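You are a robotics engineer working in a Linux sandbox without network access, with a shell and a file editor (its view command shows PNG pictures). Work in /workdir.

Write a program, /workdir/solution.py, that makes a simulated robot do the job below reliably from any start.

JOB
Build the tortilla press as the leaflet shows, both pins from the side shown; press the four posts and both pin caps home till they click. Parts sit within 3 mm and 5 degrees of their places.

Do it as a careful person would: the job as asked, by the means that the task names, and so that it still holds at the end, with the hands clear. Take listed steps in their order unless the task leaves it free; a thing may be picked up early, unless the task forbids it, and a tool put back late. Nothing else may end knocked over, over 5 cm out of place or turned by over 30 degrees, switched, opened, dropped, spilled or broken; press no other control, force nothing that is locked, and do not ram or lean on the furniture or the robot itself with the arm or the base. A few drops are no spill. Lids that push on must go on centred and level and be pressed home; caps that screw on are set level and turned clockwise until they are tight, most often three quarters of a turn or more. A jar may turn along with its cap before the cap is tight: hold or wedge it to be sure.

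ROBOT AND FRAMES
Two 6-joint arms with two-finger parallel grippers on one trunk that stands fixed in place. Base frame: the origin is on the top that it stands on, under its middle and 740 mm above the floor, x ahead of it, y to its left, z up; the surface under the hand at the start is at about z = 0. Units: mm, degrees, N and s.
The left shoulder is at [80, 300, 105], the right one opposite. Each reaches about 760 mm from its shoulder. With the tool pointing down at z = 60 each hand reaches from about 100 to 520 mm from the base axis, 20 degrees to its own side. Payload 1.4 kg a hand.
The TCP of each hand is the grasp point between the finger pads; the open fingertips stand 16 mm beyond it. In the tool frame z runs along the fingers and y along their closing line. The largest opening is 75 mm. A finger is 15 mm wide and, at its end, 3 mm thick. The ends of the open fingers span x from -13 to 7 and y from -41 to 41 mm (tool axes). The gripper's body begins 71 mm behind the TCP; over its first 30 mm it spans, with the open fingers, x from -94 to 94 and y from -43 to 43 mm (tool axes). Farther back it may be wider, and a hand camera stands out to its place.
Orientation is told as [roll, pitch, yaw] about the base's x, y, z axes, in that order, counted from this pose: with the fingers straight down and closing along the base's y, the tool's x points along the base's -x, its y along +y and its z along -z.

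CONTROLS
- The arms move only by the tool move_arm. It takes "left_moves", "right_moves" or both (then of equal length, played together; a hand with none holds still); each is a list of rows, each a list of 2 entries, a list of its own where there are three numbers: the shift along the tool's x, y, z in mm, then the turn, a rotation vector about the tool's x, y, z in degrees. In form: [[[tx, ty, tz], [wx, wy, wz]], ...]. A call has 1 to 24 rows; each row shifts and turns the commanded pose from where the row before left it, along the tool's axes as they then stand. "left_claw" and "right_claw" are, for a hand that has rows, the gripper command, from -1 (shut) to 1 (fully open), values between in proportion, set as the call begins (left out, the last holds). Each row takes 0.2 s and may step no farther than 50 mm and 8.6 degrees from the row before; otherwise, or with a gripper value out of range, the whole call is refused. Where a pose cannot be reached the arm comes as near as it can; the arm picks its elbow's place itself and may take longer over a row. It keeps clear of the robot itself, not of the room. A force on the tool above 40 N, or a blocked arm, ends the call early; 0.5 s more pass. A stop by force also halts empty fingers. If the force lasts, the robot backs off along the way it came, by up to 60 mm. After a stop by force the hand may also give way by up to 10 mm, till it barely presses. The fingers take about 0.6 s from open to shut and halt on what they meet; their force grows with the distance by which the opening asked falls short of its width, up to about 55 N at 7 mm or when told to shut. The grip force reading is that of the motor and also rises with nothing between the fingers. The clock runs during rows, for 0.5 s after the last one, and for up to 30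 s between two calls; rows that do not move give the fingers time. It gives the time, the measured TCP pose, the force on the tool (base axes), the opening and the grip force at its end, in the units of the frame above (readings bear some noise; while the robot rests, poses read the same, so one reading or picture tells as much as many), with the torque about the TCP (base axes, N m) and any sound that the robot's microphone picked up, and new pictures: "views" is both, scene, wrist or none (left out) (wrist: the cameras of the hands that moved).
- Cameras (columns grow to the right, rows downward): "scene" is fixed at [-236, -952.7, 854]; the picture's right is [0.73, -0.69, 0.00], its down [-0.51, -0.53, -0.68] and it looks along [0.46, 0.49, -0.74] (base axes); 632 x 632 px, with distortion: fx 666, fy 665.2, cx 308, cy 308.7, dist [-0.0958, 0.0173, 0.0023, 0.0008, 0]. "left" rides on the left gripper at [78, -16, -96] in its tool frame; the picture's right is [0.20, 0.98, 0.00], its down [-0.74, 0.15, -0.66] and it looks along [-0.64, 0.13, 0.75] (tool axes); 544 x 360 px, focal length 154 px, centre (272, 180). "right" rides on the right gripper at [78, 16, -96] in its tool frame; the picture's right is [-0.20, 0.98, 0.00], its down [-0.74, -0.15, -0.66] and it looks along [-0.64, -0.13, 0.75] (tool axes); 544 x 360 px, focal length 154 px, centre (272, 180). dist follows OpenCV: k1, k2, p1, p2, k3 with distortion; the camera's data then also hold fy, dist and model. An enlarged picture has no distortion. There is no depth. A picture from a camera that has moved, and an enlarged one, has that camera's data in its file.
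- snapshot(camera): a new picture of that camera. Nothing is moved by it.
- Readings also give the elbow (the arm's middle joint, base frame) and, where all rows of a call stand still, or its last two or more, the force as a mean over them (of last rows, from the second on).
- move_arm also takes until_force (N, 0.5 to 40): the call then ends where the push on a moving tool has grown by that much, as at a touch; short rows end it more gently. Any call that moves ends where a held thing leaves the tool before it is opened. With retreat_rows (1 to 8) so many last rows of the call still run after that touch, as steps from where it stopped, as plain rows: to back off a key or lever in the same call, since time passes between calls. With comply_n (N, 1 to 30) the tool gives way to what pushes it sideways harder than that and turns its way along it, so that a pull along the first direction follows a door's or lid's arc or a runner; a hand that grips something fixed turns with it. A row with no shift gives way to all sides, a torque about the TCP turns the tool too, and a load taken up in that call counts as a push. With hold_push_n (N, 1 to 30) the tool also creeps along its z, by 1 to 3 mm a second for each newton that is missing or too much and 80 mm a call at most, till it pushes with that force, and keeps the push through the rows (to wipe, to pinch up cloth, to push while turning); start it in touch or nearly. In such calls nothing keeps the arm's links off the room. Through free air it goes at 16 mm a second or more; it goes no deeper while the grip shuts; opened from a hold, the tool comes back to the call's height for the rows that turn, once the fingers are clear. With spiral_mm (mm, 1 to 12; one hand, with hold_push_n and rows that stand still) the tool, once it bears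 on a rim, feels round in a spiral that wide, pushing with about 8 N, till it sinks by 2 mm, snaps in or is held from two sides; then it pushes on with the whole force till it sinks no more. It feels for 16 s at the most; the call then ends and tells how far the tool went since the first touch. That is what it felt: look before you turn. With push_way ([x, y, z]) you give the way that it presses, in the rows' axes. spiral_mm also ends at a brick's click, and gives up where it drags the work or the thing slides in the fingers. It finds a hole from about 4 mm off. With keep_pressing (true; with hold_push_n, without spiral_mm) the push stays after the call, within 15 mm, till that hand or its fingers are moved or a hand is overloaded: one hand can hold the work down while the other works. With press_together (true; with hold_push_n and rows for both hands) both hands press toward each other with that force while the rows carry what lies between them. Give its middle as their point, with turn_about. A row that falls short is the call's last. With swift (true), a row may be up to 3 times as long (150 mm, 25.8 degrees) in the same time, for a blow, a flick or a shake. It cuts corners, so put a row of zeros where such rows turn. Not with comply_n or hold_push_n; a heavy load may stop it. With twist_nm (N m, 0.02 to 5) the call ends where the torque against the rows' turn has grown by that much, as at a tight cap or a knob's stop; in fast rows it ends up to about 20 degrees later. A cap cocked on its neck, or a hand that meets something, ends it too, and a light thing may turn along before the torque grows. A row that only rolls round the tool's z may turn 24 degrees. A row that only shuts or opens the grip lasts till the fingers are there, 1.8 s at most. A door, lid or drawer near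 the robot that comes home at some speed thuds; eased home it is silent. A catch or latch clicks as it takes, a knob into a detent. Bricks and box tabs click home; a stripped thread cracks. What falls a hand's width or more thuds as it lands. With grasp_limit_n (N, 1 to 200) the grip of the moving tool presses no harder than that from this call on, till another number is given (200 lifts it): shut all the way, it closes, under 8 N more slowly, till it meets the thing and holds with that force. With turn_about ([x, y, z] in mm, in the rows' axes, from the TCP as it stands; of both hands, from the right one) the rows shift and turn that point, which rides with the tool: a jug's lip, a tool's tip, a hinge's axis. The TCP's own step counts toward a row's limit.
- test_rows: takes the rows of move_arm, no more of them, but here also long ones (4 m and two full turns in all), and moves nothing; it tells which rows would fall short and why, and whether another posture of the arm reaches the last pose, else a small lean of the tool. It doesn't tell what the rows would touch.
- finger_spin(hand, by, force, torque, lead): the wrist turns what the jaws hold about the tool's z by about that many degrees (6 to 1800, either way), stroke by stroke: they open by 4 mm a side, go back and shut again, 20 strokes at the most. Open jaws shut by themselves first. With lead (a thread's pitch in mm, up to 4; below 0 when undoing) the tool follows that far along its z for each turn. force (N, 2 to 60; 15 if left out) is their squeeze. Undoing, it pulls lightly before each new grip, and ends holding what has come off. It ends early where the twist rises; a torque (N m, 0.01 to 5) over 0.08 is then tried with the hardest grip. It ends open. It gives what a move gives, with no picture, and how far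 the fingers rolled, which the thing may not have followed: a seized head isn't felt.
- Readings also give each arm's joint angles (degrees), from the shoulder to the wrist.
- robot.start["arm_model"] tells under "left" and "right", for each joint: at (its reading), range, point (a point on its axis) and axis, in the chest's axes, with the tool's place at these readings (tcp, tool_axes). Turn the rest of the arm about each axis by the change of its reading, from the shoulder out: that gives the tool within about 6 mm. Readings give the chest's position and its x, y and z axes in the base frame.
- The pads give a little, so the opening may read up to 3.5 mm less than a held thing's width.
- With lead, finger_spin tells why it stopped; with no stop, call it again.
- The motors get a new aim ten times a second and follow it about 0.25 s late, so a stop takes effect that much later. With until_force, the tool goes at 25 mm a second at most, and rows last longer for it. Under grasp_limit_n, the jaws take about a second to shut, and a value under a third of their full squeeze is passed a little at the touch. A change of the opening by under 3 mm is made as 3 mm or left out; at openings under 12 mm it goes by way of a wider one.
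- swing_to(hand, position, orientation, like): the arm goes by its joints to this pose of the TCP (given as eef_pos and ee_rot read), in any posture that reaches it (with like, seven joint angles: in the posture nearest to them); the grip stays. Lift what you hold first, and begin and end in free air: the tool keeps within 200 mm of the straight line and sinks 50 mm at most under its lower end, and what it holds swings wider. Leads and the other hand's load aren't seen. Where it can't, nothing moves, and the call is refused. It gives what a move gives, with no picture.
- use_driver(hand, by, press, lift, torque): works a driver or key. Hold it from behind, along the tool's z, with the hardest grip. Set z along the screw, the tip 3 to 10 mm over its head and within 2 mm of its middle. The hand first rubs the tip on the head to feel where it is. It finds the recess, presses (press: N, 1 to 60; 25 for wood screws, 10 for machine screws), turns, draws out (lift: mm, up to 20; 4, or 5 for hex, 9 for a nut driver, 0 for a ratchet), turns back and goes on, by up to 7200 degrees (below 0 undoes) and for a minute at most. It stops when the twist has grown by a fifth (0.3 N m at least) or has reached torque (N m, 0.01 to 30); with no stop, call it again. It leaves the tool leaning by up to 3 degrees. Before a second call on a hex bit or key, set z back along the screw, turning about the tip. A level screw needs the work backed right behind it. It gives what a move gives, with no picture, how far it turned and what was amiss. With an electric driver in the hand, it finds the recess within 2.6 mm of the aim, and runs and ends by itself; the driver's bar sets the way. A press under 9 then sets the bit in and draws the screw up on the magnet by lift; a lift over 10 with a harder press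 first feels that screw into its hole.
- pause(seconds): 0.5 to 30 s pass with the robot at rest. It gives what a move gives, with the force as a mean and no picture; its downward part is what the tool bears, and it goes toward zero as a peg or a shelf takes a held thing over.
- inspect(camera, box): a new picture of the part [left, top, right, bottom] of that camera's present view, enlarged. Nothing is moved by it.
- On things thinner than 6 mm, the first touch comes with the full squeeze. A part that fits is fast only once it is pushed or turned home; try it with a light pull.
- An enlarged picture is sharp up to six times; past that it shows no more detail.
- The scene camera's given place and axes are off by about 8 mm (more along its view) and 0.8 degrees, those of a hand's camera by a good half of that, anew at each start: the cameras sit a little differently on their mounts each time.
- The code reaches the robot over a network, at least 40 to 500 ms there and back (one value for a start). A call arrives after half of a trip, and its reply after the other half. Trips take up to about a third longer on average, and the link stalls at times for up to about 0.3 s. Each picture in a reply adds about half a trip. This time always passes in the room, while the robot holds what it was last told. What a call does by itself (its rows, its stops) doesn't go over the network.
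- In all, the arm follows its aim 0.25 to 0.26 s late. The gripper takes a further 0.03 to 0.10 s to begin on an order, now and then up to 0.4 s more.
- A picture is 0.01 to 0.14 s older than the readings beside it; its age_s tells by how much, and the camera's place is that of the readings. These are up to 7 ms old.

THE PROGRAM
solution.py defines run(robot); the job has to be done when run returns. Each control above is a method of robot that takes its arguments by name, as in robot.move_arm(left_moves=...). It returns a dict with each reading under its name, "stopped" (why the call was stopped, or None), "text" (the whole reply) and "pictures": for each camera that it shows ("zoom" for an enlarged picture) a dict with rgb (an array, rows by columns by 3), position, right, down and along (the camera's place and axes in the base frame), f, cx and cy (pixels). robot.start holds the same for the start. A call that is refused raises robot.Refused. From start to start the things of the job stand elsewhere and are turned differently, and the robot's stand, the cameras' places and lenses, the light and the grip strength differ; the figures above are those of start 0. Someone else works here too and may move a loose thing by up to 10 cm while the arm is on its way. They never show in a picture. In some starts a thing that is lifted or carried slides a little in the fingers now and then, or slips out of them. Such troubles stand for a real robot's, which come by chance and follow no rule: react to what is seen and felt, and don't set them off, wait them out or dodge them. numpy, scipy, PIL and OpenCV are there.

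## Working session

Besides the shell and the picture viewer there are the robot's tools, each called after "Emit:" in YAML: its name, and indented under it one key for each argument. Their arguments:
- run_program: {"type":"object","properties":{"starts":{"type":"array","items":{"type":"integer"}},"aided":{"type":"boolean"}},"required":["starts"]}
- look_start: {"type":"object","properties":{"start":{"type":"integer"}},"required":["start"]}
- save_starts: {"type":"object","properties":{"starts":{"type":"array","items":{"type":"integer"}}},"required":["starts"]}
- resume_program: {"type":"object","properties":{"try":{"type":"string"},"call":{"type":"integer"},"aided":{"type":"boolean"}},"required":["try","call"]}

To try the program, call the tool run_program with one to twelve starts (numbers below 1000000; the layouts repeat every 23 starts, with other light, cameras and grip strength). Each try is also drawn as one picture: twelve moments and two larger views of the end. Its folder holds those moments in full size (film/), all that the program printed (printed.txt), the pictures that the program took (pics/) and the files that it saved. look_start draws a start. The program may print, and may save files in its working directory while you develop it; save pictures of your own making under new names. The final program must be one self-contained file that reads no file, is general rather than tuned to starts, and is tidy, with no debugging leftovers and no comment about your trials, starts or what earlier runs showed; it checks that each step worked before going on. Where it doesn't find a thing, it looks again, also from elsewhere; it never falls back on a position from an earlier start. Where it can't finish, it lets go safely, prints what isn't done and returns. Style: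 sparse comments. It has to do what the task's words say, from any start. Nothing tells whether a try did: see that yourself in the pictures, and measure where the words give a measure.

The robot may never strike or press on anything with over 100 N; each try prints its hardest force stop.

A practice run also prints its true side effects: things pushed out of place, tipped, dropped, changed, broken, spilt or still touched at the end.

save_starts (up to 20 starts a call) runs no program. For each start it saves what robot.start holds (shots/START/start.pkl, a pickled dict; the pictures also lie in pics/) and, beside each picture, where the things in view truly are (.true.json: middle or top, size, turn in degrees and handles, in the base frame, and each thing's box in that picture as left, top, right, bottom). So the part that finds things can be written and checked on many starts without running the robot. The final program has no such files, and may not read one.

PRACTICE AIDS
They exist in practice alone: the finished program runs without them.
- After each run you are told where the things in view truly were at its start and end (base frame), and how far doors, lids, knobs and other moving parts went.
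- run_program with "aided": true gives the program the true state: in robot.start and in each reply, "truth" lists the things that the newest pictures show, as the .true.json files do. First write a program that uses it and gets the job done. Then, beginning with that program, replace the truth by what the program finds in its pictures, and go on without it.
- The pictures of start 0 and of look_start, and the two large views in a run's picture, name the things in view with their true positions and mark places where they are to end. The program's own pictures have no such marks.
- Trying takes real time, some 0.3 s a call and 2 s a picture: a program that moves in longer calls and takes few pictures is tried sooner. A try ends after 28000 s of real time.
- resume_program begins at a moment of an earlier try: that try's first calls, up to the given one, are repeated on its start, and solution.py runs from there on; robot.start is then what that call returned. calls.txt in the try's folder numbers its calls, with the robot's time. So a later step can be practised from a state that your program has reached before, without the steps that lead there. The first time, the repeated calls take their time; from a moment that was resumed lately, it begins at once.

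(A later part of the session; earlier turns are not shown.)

```bash
cd /workdir; ls -la . src dev runs; wc -l src/* dev/*
```

```text
.:
total 96
drwxr-xr-x  8 agent agent  4096 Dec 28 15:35 .
drwxr-xr-x 22 root  root   4096 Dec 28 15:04 ..
drwxr-xr-x  2 agent agent  4096 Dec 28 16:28 dev
drwxr-xr-x  2 agent agent  4096 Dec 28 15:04 pics
drwxr-xr-x 10 agent agent  4096 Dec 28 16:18 runs
drwxr-xr-x 25 agent agent  4096 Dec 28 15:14 shots
-rw-r--r--  1 agent agent 61276 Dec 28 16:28 solution.py
drwxr-xr-x  2 agent agent  4096 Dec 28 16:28 src
drwxr-xr-x  3 agent agent  4096 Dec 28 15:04 start0

dev:
total 3612
drwxr-xr-x 2 agent agent    4096 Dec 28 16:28 .
drwxr-xr-x 8 agent agent    4096 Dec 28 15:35 ..
-rw-r--r-- 1 agent agent 1132743 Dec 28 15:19 all0.jpg
-rw-r--r-- 1 agent agent 1034580 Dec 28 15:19 all1.jpg
-rw-r--r-- 1 agent agent    1391 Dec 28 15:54 c.py
-rw-r--r-- 1 agent agent    2329 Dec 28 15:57 dims.py
-rw-r--r-- 1 agent agent    4550 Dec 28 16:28 hooks.py
-rw-r--r-- 1 agent agent     750 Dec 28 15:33 lay2.py
-rw-r--r-- 1 agent agent  413697 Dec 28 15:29 leaf.jpg
-rw-r--r-- 1 agent agent     338 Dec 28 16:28 m1.py
-rw-r--r-- 1 agent agent  287527 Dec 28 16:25 o.jpg
-rw-r--r-- 1 agent agent     989 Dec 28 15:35 p1.py
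-rw-r--r-- 1 agent agent    1672 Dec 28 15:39 p2.py
-rw-r--r-- 1 agent agent     508 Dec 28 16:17 p3.py
-rw-r--r-- 1 agent agent    1298 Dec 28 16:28 pl.py
-rw-r--r-- 1 agent agent    2378 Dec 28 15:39 probe_base.py
-rw-r--r-- 1 agent agent   24750 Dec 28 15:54 t1.pkl
-rw-r--r-- 1 agent agent    1164 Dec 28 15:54 t1.py
-rw-r--r-- 1 agent agent    1073 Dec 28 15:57 t2.py
-rw-r--r-- 1 agent agent    3852 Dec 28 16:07 t3.py
-rw-r--r-- 1 agent agent    1933 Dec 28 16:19 t4.py
-rw-r--r-- 1 agent agent  367763 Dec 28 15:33 z11.jpg
-rw-r--r-- 1 agent agent  350504 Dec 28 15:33 z20.jpg

runs:
total 40
drwxr-xr-x 10 agent agent 4096 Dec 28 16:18 .
drwxr-xr-x  8 agent agent 4096 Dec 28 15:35 ..
drwxr-xr-x  3 agent agent 4096 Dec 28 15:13 002_start1
drwxr-xr-x  4 agent agent 4096 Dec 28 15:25 004_start11
drwxr-xr-x  4 agent agent 4096 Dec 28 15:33 005_start11
drwxr-xr-x  4 agent agent 4096 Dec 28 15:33 005_start20
drwxr-xr-x  4 agent agent 4096 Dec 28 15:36 006_start22
drwxr-xr-x  4 agent agent 4096 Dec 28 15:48 007_start13
drwxr-xr-x  4 agent agent 4096 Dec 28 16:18 008_start14
drwxr-xr-x  4 agent agent 4096 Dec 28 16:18 008_start21

src:
total 80
drwxr-xr-x 2 agent agent  4096 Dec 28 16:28 .
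drwxr-xr-x 8 agent agent  4096 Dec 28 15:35 ..
-rw-r--r-- 1 agent agent  1260 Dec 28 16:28 a_geom.py
-rw-r--r-- 1 agent agent  2790 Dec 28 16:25 b_kin.py
-rw-r--r-- 1 agent agent  9406 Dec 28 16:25 c_shapes.py
-rw-r--r-- 1 agent agent 10212 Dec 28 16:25 d_vision.py
-rw-r--r-- 1 agent agent  7606 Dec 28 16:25 e_arm.py
-rw-r--r-- 1 agent agent 12726 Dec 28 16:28 f_cell.py
-rw-r--r-- 1 agent agent  6316 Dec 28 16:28 h_plan.py
-rw-r--r-- 1 agent agent  6072 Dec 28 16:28 i_job.py
     63 src/a_geom.py
     49 src/b_kin.py
    228 src/c_shapes.py
    220 src/d_vision.py
    168 src/e_arm.py
    260 src/f_cell.py
    127 src/h_plan.py
    126 src/i_job.py
   3543 dev/all0.jpg
   3257 dev/all1.jpg
     26 dev/c.py
     41 dev/dims.py
    107 dev/hooks.py
     12 dev/lay2.py
   1303 dev/leaf.jpg
     10 dev/m1.py
    957 dev/o.jpg
     26 dev/p1.py
     26 dev/p2.py
     12 dev/p3.py
     27 dev/pl.py
     47 dev/probe_base.py
     42 dev/t1.pkl
     26 dev/t1.py
     20 dev/t2.py
     64 dev/t3.py
     44 dev/t4.py
   1281 dev/z11.jpg
   1229 dev/z20.jpg
  13341 total
```

```bash
cd /workdir; cat src/a_geom.py src/b_kin.py src/c_shapes.py
```

```text
from collections import namedtuple
from functools import lru_cache

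import cv2
import numpy as np
from scipy.spatial import ConvexHull
from scipy.spatial.transform import Rotation

X, Y, Z = np.eye(3)
DOWN = np.diag([-1.0, 1.0, -1.0])


def unit(v):
    v = np.asarray(v, float)
    return v / max(np.linalg.norm(v), 1e-12)


def rot(vec_deg):
    return cv2.Rodrigues(np.radians(np.asarray(vec_deg, float)))[0]


def rotvec(R):
    return Rotation.from_matrix(R).as_rotvec(degrees=True)


def pose(R=None, p=(0, 0, 0)):
    T = np.eye(4)
    if R is not None:
        T[:3, :3] = R
    T[:3, 3] = p
    return T


def shift(x=0.0, y=0.0, z=0.0):
    return pose(None, (x, y, z))


def inv(T):
    return pose(T[:3, :3].T, -T[:3, :3].T @ T[:3, 3])


def apply(T, P):
    return np.asarray(P, float) @ T[:3, :3].T + T[:3, 3]


def flat(x, y, yaw, z=0.0):
    return pose(rot(Z * yaw), (x, y, z))


def heading(v):
    return np.degrees(np.arctan2(v[1], v[0]))


def wrap(a):
    return (a + 180.0) % 360.0 - 180.0


def apart(A, B):
    return np.linalg.norm(A[:3, 3] - B[:3, 3]), np.linalg.norm(rotvec(A[:3, :3].T @ B[:3, :3]))


def between(A, B, s):
    return pose(A[:3, :3] @ rot(s * rotvec(A[:3, :3].T @ B[:3, :3])), A[:3, 3] + s * (B[:3, 3] - A[:3, 3]))


class Chain:
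    """Closed-form kinematics; joints are swing, shoulder, elbow, pitch, side tilt and roll."""
    LOW = np.array([-140.0, -70.0, 24.0, -87.0, -72.0, -117.0])
    HIGH = np.array([140.0, 115.0, 165.0, 87.0, 72.0, 117.0])

    def __init__(self, model, chest):
        P = np.array(model["point"]) + chest
        at, axes = model["at"], np.array(model["tool_axes"]).T
        self.foot = np.array([P[0, 0], P[0, 1], P[1, 2]])
        self.out = np.linalg.norm(P[1, :2] - P[0, :2])
        self.upper, self.fore = np.linalg.norm(P[3] - P[1]), np.linalg.norm(P[4] - P[3])
        self.bend = at[3] - np.degrees(np.arccos(unit(P[3] - P[1]) @ unit(P[4] - P[3])))
        roll = unit(model["axis"][6])
        wrist = P[6] + roll * ((P[5] - P[6]) @ roll)
        self.link = np.linalg.norm(wrist - P[4])
        self.wrist = axes.T @ (wrist - np.array(model["tcp"]) - chest)

    def joints(self, T):
        """Takes one pose or many; one that is too far gives an elbow below its range."""
        w = T[..., :3, :3] @ self.wrist + T[..., :3, 3] - self.foot
        swing = np.arctan2(w[..., 1], w[..., 0])
        cos, sin = np.cos(swing)[..., None], np.sin(swing)[..., None]
        radial, across, up = cos * T[..., 0, :3] + sin * T[..., 1, :3], cos * T[..., 1, :3] - sin * T[..., 0, :3], T[..., 2, :3]
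        pitch = np.arctan2(-radial[..., 2], -up[..., 2]) + np.pi
        r = np.hypot(w[..., 0], w[..., 1]) - self.out - self.link * np.sin(pitch)
        h = w[..., 2] - self.link * np.cos(pitch)
        c = (r * r + h * h - self.upper ** 2 - self.fore ** 2) / (2 * self.upper * self.fore)
        elbow = np.where(c < 1, np.arccos(np.clip(c, -1, 1)), 1 - c)
        shoulder = np.arctan2(r, h) - np.arctan2(self.fore * np.sin(elbow), self.upper + self.fore * np.cos(elbow))
        level = radial * np.cos(pitch)[..., None] - up * np.sin(pitch)[..., None]
        tilt, roll = np.arcsin(np.clip(across[..., 2], -1, 1)), np.arctan2(-level[..., 1], level[..., 0])
        q = np.degrees(np.stack([swing, shoulder, elbow, pitch - shoulder - elbow, tilt, roll], -1))
        return q + [0, 0, self.bend, -self.bend, 0, 0]

    def slack(self, q):
        return np.minimum(q - self.LOW, self.HIGH - q).min(-1)

    def bones(self, q):
        swing, a, b, c = np.radians([q[0], q[1], q[1] + q[2] - self.bend, q[1] + q[2] + q[3]])
        radial = np.array([np.cos(swing), np.sin(swing), 0])
        steps = [self.foot + radial * self.out]
        steps += [n * (radial * np.sin(t) + Z * np.cos(t)) for n, t in ((self.upper, a), (self.fore, b), (self.link, c))]
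        return np.cumsum(steps, axis=0)

    def tool(self, q):
        R = rot(Z * q[0]) @ rot(Y * (q[1] + q[2] + q[3])) @ rot(-X * q[4]) @ rot(Z * q[5])
        return pose(R, self.bones(q)[3] - R @ self.wrist)


class Shape:
    """Edges to be seen, and convex solids that hide things and stand in the way."""
    STEP = 0.7

    def __init__(self):
        self.edges = np.zeros((0, 13))
        self.solids, self.rods = [], []

    def add(self, P, D, n1, n2, weight):
        parts = [np.broadcast_to(v, P.shape) for v in (P, D, n1, n2)]
        self.edges = np.vstack([self.edges, np.hstack(parts + [np.full((len(P), 1), weight)])])

    def line(self, a, b, n1, n2, weight=1.0):
        a, b = np.array(a, float), np.array(b, float)
        s = np.arange(0.4, np.linalg.norm(b - a) - 0.3, self.STEP)
        if weight:
            self.add(a + np.outer(s, unit(b - a)), unit(b - a), n1, n2, weight)
        return self

    def patch(self, x, y, z, length, width, weight=1.0):
        C = [(x + a * length / 2, y + b * width / 2, z) for a, b in ((1, 1), (-1, 1), (-1, -1), (1, -1))]
        for i in range(4):
            self.line(C[i - 1], C[i], Z, Z, weight)
        return self

    def ring(self, centre, normal, radius, rim=False, weight=1.0):
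        radial = spokes(normal, int(2 * np.pi * radius / self.STEP))
        self.add(centre + radius * radial, np.cross(normal, radial), normal, radial if rim else normal, weight)
        return self

    def solid(self, corners):
        self.solids.append(Solid(corners))
        return self

    def box(self, lo, hi, under=0.0):
        ends = np.array([lo, hi], float)
        for k in range(3):
            i, j = (k + 1) % 3, (k + 2) % 3
            for si in (0, 1):
                for sj in (0, 1):
                    ab = ends.copy()
                    ab[:, i], ab[:, j] = ends[si, i], ends[sj, j]
                    n1, n2 = np.eye(3)[i] * (2 * si - 1), np.eye(3)[j] * (2 * sj - 1)
                    self.line(ab[0], ab[1], n1, n2, under if n1[2] + n2[2] < 0 else 1.0)
        return self.solid(corners_of(lo, hi))

    def rod(self, a, b, ra, rb=None):
        a, b, rb = np.array(a, float), np.array(b, float), rb or ra
        self.rods.append((a, b, ra, rb))
        radial = spokes(unit(b - a), 12)
        return self.solid(np.vstack([a + ra * radial, b + rb * radial]))

    def joined(self, other, T):
        s, e = Shape(), other.edges
        turned = [e[:, k:k + 3] @ T[:3, :3].T for k in (3, 6, 9)]
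        s.edges = np.vstack([self.edges, np.hstack([apply(T, e[:, :3])] + turned + [e[:, 12:]])])
        s.solids = self.solids + [Solid(apply(T, b.corners)) for b in other.solids]
        s.rods = self.rods + [(apply(T, a), apply(T, b), ra, rb) for a, b, ra, rb in other.rods]
        return s

    def corners(self):
        return np.vstack([s.corners for s in self.solids])

    def outline(self, eye):
        e = self.edges
        ray = eye - e[:, :3]
        ray /= np.linalg.norm(ray, axis=1, keepdims=True)
        f1, f2 = (ray * e[:, 6:9]).sum(1), (ray * e[:, 9:12]).sum(1)
        drawn = (e[:, 6:9] == e[:, 9:12]).all(1)
        keep = np.maximum(f1, f2) > np.where(drawn, 0.2, 0.0)
        weight = e[:, 12] * np.where(~drawn & (np.minimum(f1, f2) > 0), 0.6, 1.0)
        P, D, W = [e[keep, :3]], [e[keep, 3:6]], [weight[keep]]
        for a, b, ra, rb in self.rods:
            axis, length = unit(b - a), np.linalg.norm(b - a)
            along = (eye - a) @ axis
            off = eye - a - along * axis
            c = (ra + (rb - ra) * along / length) / max(np.linalg.norm(off), 1e-6)
            s = np.arange(0.3, length, self.STEP)[:, None] / length
            for side in (-1, 1) if abs(c) < 0.95 else ():
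                n = c * unit(off) + side * np.sqrt(1 - c * c) * np.cross(axis, unit(off))
                p, q = a + ra * n, b + rb * n
                P.append(p + s * (q - p))
                D.append(np.tile(unit(q - p), (len(s), 1)))
                W.append(np.ones(len(s)))
        return np.vstack(P), np.vstack(D), np.concatenate(W)


class Solid:
    def __init__(self, corners):
        self.corners = np.array(corners, float)
        planes = np.unique(ConvexHull(self.corners).equations.round(4), axis=0)
        self.normals, self.offsets = planes[:, :3], planes[:, 3]
        self.centre = self.corners.mean(0)
        self.radius = np.linalg.norm(self.corners - self.centre, axis=1).max()

    def distance(self, P):
        return (P @ self.normals.T + self.offsets).max(-1)

    def hides(self, eye, P, margin):
        a = eye @ self.normals.T + self.offsets - margin
        slope = P @ self.normals.T + self.offsets - margin - a
        t = -a / np.where(np.abs(slope) < 1e-9, 1e-9, slope)
        enter, leave = np.where(slope <= -1e-9, t, 0).max(1), np.where(slope > -1e-9, t, 1).min(1)
        return np.maximum(enter, 0) < np.minimum(leave, 1)


def corners_of(lo, hi):
    return np.array([(x, y, z) for x in (lo[0], hi[0]) for y in (lo[1], hi[1]) for z in (lo[2], hi[2])], float)


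def spokes(axis, n):
    u = unit(np.cross(axis, Z if abs(axis[2]) < 0.9 else X))
    t = np.arange(n)[:, None] * 2 * np.pi / n
    return np.cos(t) * u + np.sin(t) * np.cross(axis, u)


# Every part has the axes that it has in the built press: x from the red marks to the hinge, z up.
DECK, SOCKET_DEPTH, POST_Y = 26.0, 15.0, 23.7
HINGE_X, FULCRUM_X = 100.0, -104.0
BORE = 4.55


def base_shape():
    s = Shape().box((-130, -82, 0), (130, 82, DECK))
    for side in (-1, 1):
        s.patch(HINGE_X, side * POST_Y, DECK, 24.4, 16.4, 2.0)
        s.patch(FULCRUM_X, side * POST_Y, DECK, 32.4, 16.4, 2.0)
        s.patch(-107, side * 58, DECK, 26, 32, 2.0)
    return s


def post_shape(width, height):
    w = width / 2
    s = Shape().box((-w, -8, 2), (w, 8, height), under=0.4)
    foot = corners_of((1.5 - w, -6.5, 0), (w - 1.5, 6.5, 0))[[0, 2, 6, 4]]
    for i in range(4):
        s.line(foot[i - 1], foot[i], -Z, unit(unit(foot[i - 1] + foot[i]) - Z))
    for side in (-1, 1):
        s.ring(np.array([0, 8 * side, height - 15]), side * Y, BORE, weight=2.0)
    return s.solid(np.vstack([foot, corners_of((-w, -8, 2), (w, 8, 2))[::2]]))


def lid_shape():
    s = Shape().box((-86, -79.7, 0), (86, 79.7, 17.2)).box((-70, -15, 17.2), (112, 15, 42))
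    for side in (-1, 1):
        s.ring(np.array([HINGE_X, 15 * side, 30]), side * Y, BORE, weight=2.0)
    return s


def lever_shape():
    s = Shape().box((-116, -15, 0), (145, 15, 24))
    for side in (-1, 1):
        s.ring(np.array([FULCRUM_X, 15 * side, 12]), side * Y, BORE, weight=2.0)
    return s.solid(np.vstack([(130, 0, z) + 15 * spokes(Z, 10) for z in (24, 49)]))


def pin_shape():
    s = Shape().rod(-8 * Y, 7.5 * Y, 8.9).rod(7.5 * Y, 79 * Y, 4).rod(79 * Y, 84 * Y, 4, 1.3)
    return s.ring(-8 * Y, -Y, 8.6, True).ring(7.5 * Y, Y, 8.6, True).ring(84 * Y, Y, 1.3, True)


def cap_shape():
    s = Shape().rod(-9 * Y, 9 * Y, 9)
    return s.ring(-9 * Y, -Y, 9, True).ring(9 * Y, Y, 9, True)


def rack_shape():
    s = Shape().box((-65, -55, 0), (65, 55, 20))
    for side in (-1, 1):
        s.patch(35, 30 * side, 20, 33.8, 17.8).patch(-35, 30 * side, 20, 25.8, 17.8)
    return s


def board_shape():
    return Shape().box((-85, -62, 0), (85, 62, 8))


def crate_shape():
    return Shape().box((-173.5, -104, 0), (173.5, 104, 40))


def jar_shape():
    return Shape().rod(4 * Z, 82 * Z, 28).ring(82 * Z, Z, 27, True)


def leaflet_shape():
    C = np.array([(-96, -210, 1), (-96, 210, 1), (96, 210, 265), (96, -210, 265)], float)
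    s, front = Shape(), unit((-264, 0, 192))
    for i in range(4):
        s.line(C[i - 1], C[i], front, front)
    return s.solid(np.vstack([C, C * (1, 1, 0)]))


def beam(a, b, radius):
    radial = radius * spokes(unit(np.subtract(b, a)), 8)
    return np.vstack([a + radial, b + radial])


@lru_cache(maxsize=None)
def finger_shape(side):
    s, m, out = Shape(), np.array([1.0, side, 1.0]), side * Y
    back = m * [(5.5, 3, 15.7), (6.3, 7.2, -11.5), (7, 18.7, -40)]
    s.line(back[0], back[1], X, out).line(back[1], back[2], X, out).line(m * (5.5, 0, 15.7), back[0], X, Z, 4.0)
    s.line(m * (4, 0, 16), m * (-5.5, 0, 16), Z, -out, 2.0).line(m * (-5.5, 0, 16), m * (-34, 0.5, -20), unit(Z - X), -out)
    tip = [(6, 0, 16), (-6.5, 0, 16), (6, 3, 16), (-6.5, 3, 16)]
    knee = [(6.5, 0.5, -11.5), (-31, 0.5, -11.5), (6.5, 7.2, -11.5), (-31, 7.2, -11.5)]
    heel = [(8, 1, -44), (8, 21, -44), (-72, 1, -42), (-72, 20, -42)]
    return s.solid(m * (tip + knee)).solid(m * (knee + heel)).solid(m * corners_of((-92, 0, -60), (8, 24, -44)))


def gripper_shape(gap):
    s = Shape().joined(finger_shape(1), shift(0, gap / 2)).joined(finger_shape(-1), shift(0, -gap / 2))
    return s.solid(corners_of((-94, -43, -76), (4, 43, -56))).solid(beam((-44, 0, -76), (-44, 0, -195), 32))


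@lru_cache(maxsize=None)
def gripper_balls(gap, camera_y):
    """The gripper as balls (x, y, z, radius); those of the fingertips come first."""
    rows = []
    for z, back, thick in ((16, -6.5, 3), (9, -13, 4), (1, -20, 5.3), (-11, -31, 7.2), (-22, -45, 12), (-33, -60, 16), (-45, -92, 22), (-58, -92, 24)):
        for x in np.linspace(back, 6.5, int(np.ceil((6.5 - back) / 11)) + 1):
            rows += [(x, side * (gap / 2 + y), z, 0) for side in (-1, 1) for y in (0, thick)]
    rows += [(x, y, -68, 11) for x in np.linspace(-83, -7, 5) for y in np.linspace(-33, 33, 5)]
    rows += [(-44, 0, z, 31) for z in range(-90, -181, -22)] + [(-82, 0, -90, 18)]
    rows += [(x, camera_y * x / 78, -103, 7) for x in range(0, 70, 12)] + [(78, camera_y, -96, 18)]
    return np.array(rows, float)
```

```bash
cd /workdir; cat src/d_vision.py src/e_arm.py
```

```text
class Thing:
    def __init__(self, name="", shape=None, T=None):
        self.name, self.shape, self.T, self.covariance = name, shape, T, None


class View:
    """A picture, taken by a camera that sits at mount on its carrier."""
    BINS = 12

    def __init__(self, picture, carrier, mount, screens=()):
        self.rgb, self.f = picture["rgb"], picture["f"]
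        self.centre = np.array([picture["cx"], picture["cy"]]) - 0.5
        self.size = np.array(self.rgb.shape[1::-1])
        self.carrier, self.mount, self.screens = carrier, mount, list(screens)
        logs = np.log(cv2.GaussianBlur(self.rgb.astype(np.float32), (0, 0), 0.8) + 25)
        tones = logs @ np.float32([[0.33, 1.4, 0], [0.34, -1.4, 1.4], [0.33, 0, -1.4]])
        self.gx, self.gy = (cv2.Scharr(tones, cv2.CV_32F, *d, scale=1 / 32) for d in ((1, 0), (0, 1)))
        self.grain = max(0.006, 2.2 * float(np.median(np.linalg.norm(self.gx[::3, ::3], axis=2))))
        self.distances = None

    @property
    def T(self):
        return self.carrier.T @ self.mount

    def pixels(self, C):
        return self.f * C[..., :2] / np.maximum(C[..., 2:], 1.0) + self.centre

    def project(self, P):
        return self.pixels(apply(inv(self.T), P))

    def inside(self, uv, border=2):
        return ((uv >= border) & (uv <= self.size - 1 - border)).all(-1)

    def hidden(self, P, own=None):
        out, eye = np.zeros(len(P), bool), self.T[:3, 3]
        for thing, margin in [(t, m) for t, m in self.screens if t is not own] + [(own, -0.1)] * (own is not None):
            back = inv(thing.T)
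            e, Q = apply(back, eye), apply(back, P)
            rays = (Q - e) / np.linalg.norm(Q - e, axis=1, keepdims=True)
            for solid in thing.shape.solids:
                c = solid.centre - e
                near = ~out & (c @ c - np.maximum(rays @ c, 0) ** 2 < (solid.radius + 2 * abs(margin)) ** 2)
                if near.any() and solid.distance(e) > margin + 12:
                    out[near] = solid.hides(e, Q[near], margin)
        return out

    def samples(self, thing, spacing=4.0):
        """Points, directions and weights of the thing's edges that show."""
        rel = inv(self.T) @ thing.T
        P, D, W = thing.shape.outline(inv(rel)[:3, 3])
        C = apply(rel, P)
        uv = self.pixels(C)
        step = np.linalg.norm(self.pixels(apply(rel, P + Shape.STEP * D)) - uv, axis=1)
        step = np.where(self.inside(uv, 3) & (C[:, 2] > 20), step, 0)
        keep = np.flatnonzero(np.diff(np.cumsum(step) // spacing, prepend=0))
        keep = keep[~self.hidden(apply(thing.T, P[keep]), thing)]
        return P[keep], D[keep], W[keep]

    def edge_distances(self):
        """For each direction, how far every pixel is from an edge that runs that way."""
        if self.distances is None:
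            xx, yy, xy = ((a * b).sum(2) for a, b in ((self.gx, self.gx), (self.gy, self.gy), (self.gx, self.gy)))
            size = np.sqrt(np.hypot(xx - yy, 2 * xy)) * 20 / self.grain
            angle = 0.5 * np.arctan2(cv2.blur(2 * xy, (3, 3)), cv2.blur(xx - yy, (3, 3)))
            edge = cv2.Canny(np.int16(size * np.cos(angle)), np.int16(size * np.sin(angle)), 35, 70, L2gradient=True) > 0
            turn = angle * self.BINS / np.pi + self.BINS / 2
            masks = (edge & (np.abs((turn - k + self.BINS / 2) % self.BINS - self.BINS / 2) < 1.15) for k in range(self.BINS))
            self.distances = np.stack([cv2.distanceTransform(np.uint8(~m), cv2.DIST_L2, 3) for m in masks]).clip(0, 999)
        return self.distances

    def agreement(self, samples, poses, tolerance):
        """How well the sampled edges meet the picture's, for each of many poses."""
        P, D, W = samples
        rel = np.float32(inv(self.T) @ poses)
        turn = rel[:, :3, :3].transpose(0, 2, 1)
        C = np.float32(P) @ turn + rel[:, None, :3, 3]
        uv = self.pixels(C)
        d = self.pixels(C + np.float32(D) @ turn) - uv
        k = np.rint(np.arctan2(d[..., 1], d[..., 0]) * self.BINS / np.pi).astype(int) % self.BINS
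        at = np.clip(np.rint(uv), 0, self.size - 1).astype(int)
        gap = self.edge_distances()[k, at[..., 1], at[..., 0]]
        return np.where(self.inside(uv), 1 / (1 + (gap / tolerance) ** 2), 0.25) @ W / W.sum()

    def crossings(self, uv, normal, reach):
        """Offsets and strengths of the edges met along each normal."""
        s = np.arange(-reach - 1, reach + 2, dtype=np.float32)
        tangent = normal[:, ::-1] * (-1, 1)
        gx = gy = 0
        for k in (-1.5, 0, 1.5):
            at = np.float32(uv[:, None] + s[:, None] * normal[:, None] + k * tangent[:, None])
            gx = gx + cv2.remap(self.gx, at, None, cv2.INTER_LINEAR) / 3
            gy = gy + cv2.remap(self.gy, at, None, cv2.INTER_LINEAR) / 3
        g, skew = (np.linalg.norm(gx * d[:, :1, None] + gy * d[:, 1:, None], axis=2) for d in (normal, tangent))
        a, b, c = g[:, :-2], g[:, 1:-1], g[:, 2:]
        clean = np.maximum(b - 1.5 * skew[:, 1:-1] - 0.3 * self.grain, 0) * ((b > a) & (b >= c))
        offset = s[1:-1] + np.clip((c - a) / np.maximum(4 * b - 2 * a - 2 * c, 1e-9), -0.5, 0.5)
        return offset, clean ** 2 / (clean ** 2 + 0.035 * clean + self.grain ** 2)


def nudges(V):
    T = np.tile(np.eye(4), (len(V), 1, 1))
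    T[:, :3, :3], T[:, :3, 3] = Rotation.from_rotvec(V[:, 3:], degrees=True).as_matrix(), V[:, :3]
    return T


def nudge(v):
    return pose(rot(v[3:]), v[:3])


def twist(T):
    return np.concatenate([T[:3, 3], rotvec(T[:3, :3])])


def adjoint(T):
    A = np.zeros((6, 6))
    A[:3, :3] = A[3:, 3:] = T[:3, :3]
    A[:3, 3:] = np.radians(np.cross(T[:3, 3], T[:3, :3].T).T)
    return A


def search(view, thing, spreads, count=1500):
    """The best pose of the thing within the spreads, each a frame and six deviations in it."""
    samples = view.samples(thing)
    if len(samples[0]) < 8:
        return thing.T
    samples = [a[::1 + len(a) // 110] for a in samples]
    rng = np.random.default_rng(0)

    def poses(U):
        T = thing.T
        for i, (F, sigma) in enumerate(spreads):
            T = F @ nudges(U[:, 6 * i:6 * i + 6] @ root_of(sigma).T) @ inv(F) @ T
        return T

    U = rng.normal(size=(2 * count, 6 * len(spreads)))
    moved = [view.project(apply(T, samples[0])) - view.project(apply(thing.T, samples[0])) for T in poses(U[:20])]
    scatter = np.median(np.linalg.norm(moved, axis=2))
    U *= rng.uniform(0.2, 1.4, (len(U), 1))
    for scale in (0.4, 0.25, 0.14, 0.08, 0.04):
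        score = view.agreement(samples, poses(U), max(1.5, 0.5 * scale * scatter)) - 0.004 * (U ** 2).sum(1)
        best = U[np.argsort(-score)[:30]]
        U = np.vstack([best, np.repeat(best, count // 30, 0) + scale * rng.normal(size=(count // 30 * 30, U.shape[1]))])
    return poses(best[:1])[0]


def root_of(sigma):
    return np.diag(np.asarray(sigma, float)) if np.ndim(sigma) == 1 else sigma


class Tie:
    """Holds b where it now is on a (None: in the room), within six deviations in the frame F."""

    def __init__(self, a, b, F, sigma):
        self.a, self.b, self.stiffness = a or Thing(T=np.eye(4)), b, np.linalg.inv(root_of(sigma))
        self.on_a, self.on_b = inv(self.a.T) @ F, inv(b.T) @ F

    def strain(self):
        return self.stiffness @ twist(inv(self.a.T @ self.on_a) @ self.b.T @ self.on_b)

    def rows(self):
        a, b = (self.stiffness @ adjoint(inv(F)) for F in (self.on_a, self.on_b))
        return -self.strain(), [(self.a, -a), (self.b, b)]


def edge_rows(view, thing, samples, width):
    P, D, W = samples
    rel = inv(view.T) @ thing.T
    C = apply(rel, P)
    depth = np.maximum(C[:, 2], 10)
    uv = view.pixels(C)
    d = view.pixels(apply(rel, P + 0.1 * D)) - uv
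    normal = d[:, ::-1] * (1, -1) / np.maximum(np.linalg.norm(d, axis=1, keepdims=True), 1e-9)
    width = np.hypot(width, 0.18 * view.f / depth)
    offset, strength = view.crossings(uv, normal, int(2.5 * np.median(width)) + 1)
    like = strength * np.exp(-0.5 * (offset / width[:, None]) ** 2)
    pick = like.argmax(1)[:, None]
    miss, like = np.take_along_axis(offset, pick, 1)[:, 0], like.max(1)
    trust = like / (like + 0.08)
    G = np.column_stack([normal, -(normal * C[:, :2]).sum(1) / depth]) * (view.f / depth)[:, None] @ rel[:3, :3]
    scale = np.sqrt(W * trust * (0.3 + like)) / (2 * width)
    J = np.hstack([G, np.radians(np.cross(P, G))]) * scale[:, None]
    return miss * scale, [(thing, J), (view.carrier, -J @ adjoint(inv(thing.T) @ view.carrier.T))], trust * 1.08, miss


def fit(sights, free, ties, width=6.0):
    """Moves the free things till their edges meet the pictures'; gives each sight's share and count of edges met."""
    index = {id(t): 6 * i for i, t in enumerate(free)}
    widths = np.geomspace(width, 0.8, max(2, int(np.log2(width / 0.8) * 1.3) + 1))
    for stage, w in enumerate(widths):
        if stage % 2 == 0 or w == widths[-1]:
            samples = [view.samples(thing) for view, thing in sights]
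        for _ in range(3):
            blocks, quality = [tie.rows() for tie in ties], []
            for (view, thing), s in zip(sights, samples):
                quality.append((0.0, 0))
                if len(s[0]) >= 4:
                    r, terms, trust, _ = edge_rows(view, thing, s, w)
                    blocks.append((r, terms))
                    quality[-1] = (float(trust @ s[2] / s[2].sum()), int(trust.sum()))
            H, g = 1e-4 * np.eye(6 * len(free)), np.zeros(6 * len(free))
            for r, terms in blocks:
                J = np.zeros((len(r), len(g)))
                for t, part in terms:
                    if id(t) in index:
                        J[:, index[id(t)]:index[id(t)] + 6] += part
                H += J.T @ J
                g += J.T @ r
            for t, v in zip(free, np.linalg.solve(H, g).reshape(-1, 6)):
                t.T = t.T @ nudge(v)
    covariance = np.linalg.inv(H)
    for i, t in enumerate(free):
        t.covariance = covariance[6 * i:6 * i + 6, 6 * i:6 * i + 6]
    return quality


def camera_pose(picture):
    axes = np.column_stack([picture["right"], picture["down"], picture["along"]])
    return pose(Rotation.from_matrix(axes).as_matrix(), picture["position"])


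class Trouble(Exception):
    """A step went wrong and may be tried again."""


class Arm:
    """Moves a hand in true poses; a filter learns from the pictures how these differ from the readings."""
    LASTING = [1.5, 1.5, 1.5, 2.5, 2.5, 2.5, 10, 10, 3, 0.25, 0.3, 0.7, 0.8]
    PASSING = np.array([0.3, 0.25, 0.3, 0.4, 0.4, 0.4])
    PLAY = np.array([0.12, 0.03, 0.04, 0.1, 0.1, 0.1])

    def __init__(self, cell, side):
        start = cell.robot.start
        self.cell, self.side, self.sign = cell, side, 1 if side == "left" else -1
        self.chain = Chain(start["arm_model"][side], np.array(start["chest position"]))
        self.errors = np.zeros(19)
        self.doubt = np.diag(np.concatenate([self.LASTING, self.PASSING]) ** 2)
        self.hand, self.limbs = Thing(side + " hand"), Thing(side + " arm", T=np.eye(4))
        self.held = self.grip = self.q = self.gap = self.picture_T = None
        self.take_readings(start)
        self.aim = self.read
        self.mount = inv(self.read) @ camera_pose(cell.picture(side))
        self.camera_y = -16 * self.sign

    def take_readings(self, reply):
        R = Rotation.from_euler("xyz", reply[self.side + "_ee_rot"], degrees=True).as_matrix() @ DOWN
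        self.read = pose(R, reply[self.side + "_eef_pos"])
        self.force = np.array(reply[self.side + "_force"])
        q, gap = self.chain.joints(self.read), reply[self.side + "_finger_gap"]
        travel = 0 if self.q is None else np.linalg.norm(q - self.q)
        if travel > 0.25:
            keep = np.concatenate([np.ones(13), np.exp(-travel / 120 - (self.PLAY / self.PASSING) ** 2 / 2)])
            self.errors *= keep
            self.doubt *= np.outer(keep, keep)
            self.doubt[13:, 13:] += np.diag((1 - keep[13:] ** 2) * self.PASSING ** 2)
        if self.gap is None or abs(gap - self.gap) > 0.15:
            self.gap, self.hand.shape = gap, gripper_shape(max(gap, 0))
        self.q = q
        self.set_hand(self.true_pose(q, self.errors))

    def set_hand(self, T):
        self.hand.T = T
        if self.held:
            self.held.T = T @ self.grip

    def joint_errors(self, q, errors):
        lever = np.cumsum((np.sin(np.radians(np.cumsum(q[1:4]) - [0, self.chain.bend, 0])) * [2.6, 2.5, 1.3])[::-1])[::-1]
        sideways = np.sin(np.radians(q[4])) * np.cos(np.radians(q[1:4].sum()))
        return errors[:6] + errors[13:] + np.concatenate([[0], errors[9:13] * [lever[0] - 3, lever[1] - 2, lever[2], sideways], [0]])

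    def true_pose(self, q, errors):
        return shift(*errors[6:9]) @ self.chain.tool(q + self.joint_errors(q, errors))

    def joints_for(self, T):
        true = self.chain.joints(shift(*-self.errors[6:9]) @ T)
        return true - self.joint_errors(true - self.errors[:6], self.errors)

    def rough_joints(self, T):
        return self.chain.joints(shift(*-self.errors[6:9]) @ T) - self.errors[:6]

    def sensitivity(self):
        back = inv(self.true_pose(self.q, self.errors))
        return np.column_stack([10 * twist(back @ self.true_pose(self.q, self.errors + 0.1 * d)) for d in np.eye(19)])

    def spread(self):
        J = self.sensitivity()
        return np.linalg.cholesky(J @ self.doubt @ J.T + 1e-4 * np.eye(6))

    def loosen(self, times):
        self.doubt[13:, 13:] += np.diag((times * self.PASSING) ** 2)

    def learn(self):
        """Takes in the hand's pose as just fitted."""
        J, seen = self.sensitivity(), self.hand.T
        if self.held:
            self.grip = inv(seen) @ self.held.T
        S = J @ self.doubt @ J.T + 1e-4 * np.eye(6)
        K = self.doubt @ J.T @ np.linalg.inv(S)
        for _ in range(2):
            self.errors = self.errors + K @ twist(inv(self.true_pose(self.q, self.errors)) @ seen)
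        self.doubt = self.doubt - K @ (S - self.hand.covariance) @ K.T
        self.loosen(0.1)
        self.set_hand(self.true_pose(self.q, self.errors))

    def bones(self, q):
        return self.chain.bones(q + self.errors[:6]) + self.errors[6:9]

    def balls(self, T, gap, q=None):
        """Gripper and limbs as balls in the room."""
        q = self.rough_joints(T) if q is None else q
        own, b = gripper_balls(int(round(gap)), self.camera_y), self.bones(q)
        s = np.linspace(0, 1, 8)[1:, None]
        motor = b[3] - 45 * (rot(Z * q[0]) @ rot(Y * q[1:4].sum()))[:, 0]
        centres = np.vstack([apply(T, own[:, :3]), b[0] + s * (b[1] - b[0]), b[1] + s * (b[2] - b[1]), motor])
        return centres, np.concatenate([own[:, 3], [42] * 6, [55, 60, 55], [45] * 5, [40]])

    def dress(self):
        b, s = self.bones(self.q), Shape()
        motor = self.balls(self.hand.T, self.gap, self.q)[0][-1]
        for corners in (beam(b[0] * (1, 1, 0), b[0] + 30 * Z, 52), beam(b[0], b[1], 44), beam(b[1] - 0.2 * (b[2] - b[1]), b[2], 52),
                        beam(b[2], motor, 42), apply(self.hand.T, beam((-20, 0, -108), (94, self.camera_y, -96), 14))):
            s.solid(corners)
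        self.limbs.shape = s

    def rows_to(self, aims):
        rows = []
        for T in aims:
            step = twist(inv(self.aim) @ T)
            rows.append([step[:3].tolist(), step[3:].tolist()])
            self.aim = T
        return rows

    def send(self, aims, gap=None, touching=False, **options):
        """Runs through poses given as they are read; in free air the next move starts from the reading."""
        if gap is not None:
            options[self.side + "_claw"] = float(np.clip(gap / 37.5 - 1, -1, 1))
        for i in range(0, len(aims), 24):
            reply = self.cell.move(**{self.side + "_moves": self.rows_to(aims[i:i + 24])}, **options)
            if reply["stopped"]:
                break
        if reply["stopped"] or not touching:
            self.aim = self.read
        return reply

    def aim_for(self, T):
        q = self.joints_for(T)
        if self.chain.slack(q) < -3:
            raise Trouble(f"the {self.side} hand cannot reach its aim")
        return self.chain.tool(q)

    def line_to(self, end, pace):
        distance, angle = apart(self.aim, end)
        return [between(self.aim, end, s) for s in eased(max(distance / pace, angle / 6))]

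    def glide(self, T, pace=16, **options):
        return self.send(self.line_to(self.aim_for(T), pace), **options)

    def settle(self, T, pace=16, within=0.6):
        for _ in range(3):
            if self.glide(T, pace)["stopped"]:
                raise Trouble(f"the {self.side} hand was stopped")
            if apart(self.hand.T, T)[0] < within:
                break

    def follow(self, path, gap=None):
        dense = np.vstack([np.linspace(a, b, 2 + int(np.abs(b - a).max() / 2)) for a, b in zip(path, path[1:])])
        poses = [self.chain.tool(q) for q in dense]
        pace = 32 if self.held else 44
        effort = [max(*np.divide(apart(A, B), (pace, 7.8)), np.abs(b - a).max() / 12) for A, B, a, b in zip(poses, poses[1:], dense, dense[1:])]
        length = np.concatenate([[0], np.cumsum(np.add(effort, 1e-6))])
        at = length[-1] * eased(length[-1])
        self.aim = self.read
        return self.send([self.chain.tool(q) for q in np.column_stack([np.interp(at, length, j) for j in dense.T])], gap)

    def set_gap(self, gap):
        self.send([self.aim] * 2, gap, touching=True)


def eased(length):
    """Fractions of a way that is so many full steps long, starting and ending gently."""
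    n = 1
    while True:
        k = np.arange(n)
        steps = np.minimum(1, np.minimum(0.5 * (k + 1), 0.3 * (n - k)))
        if steps.sum() >= length:
            return np.cumsum(steps) / steps.sum()
        n += 1
```

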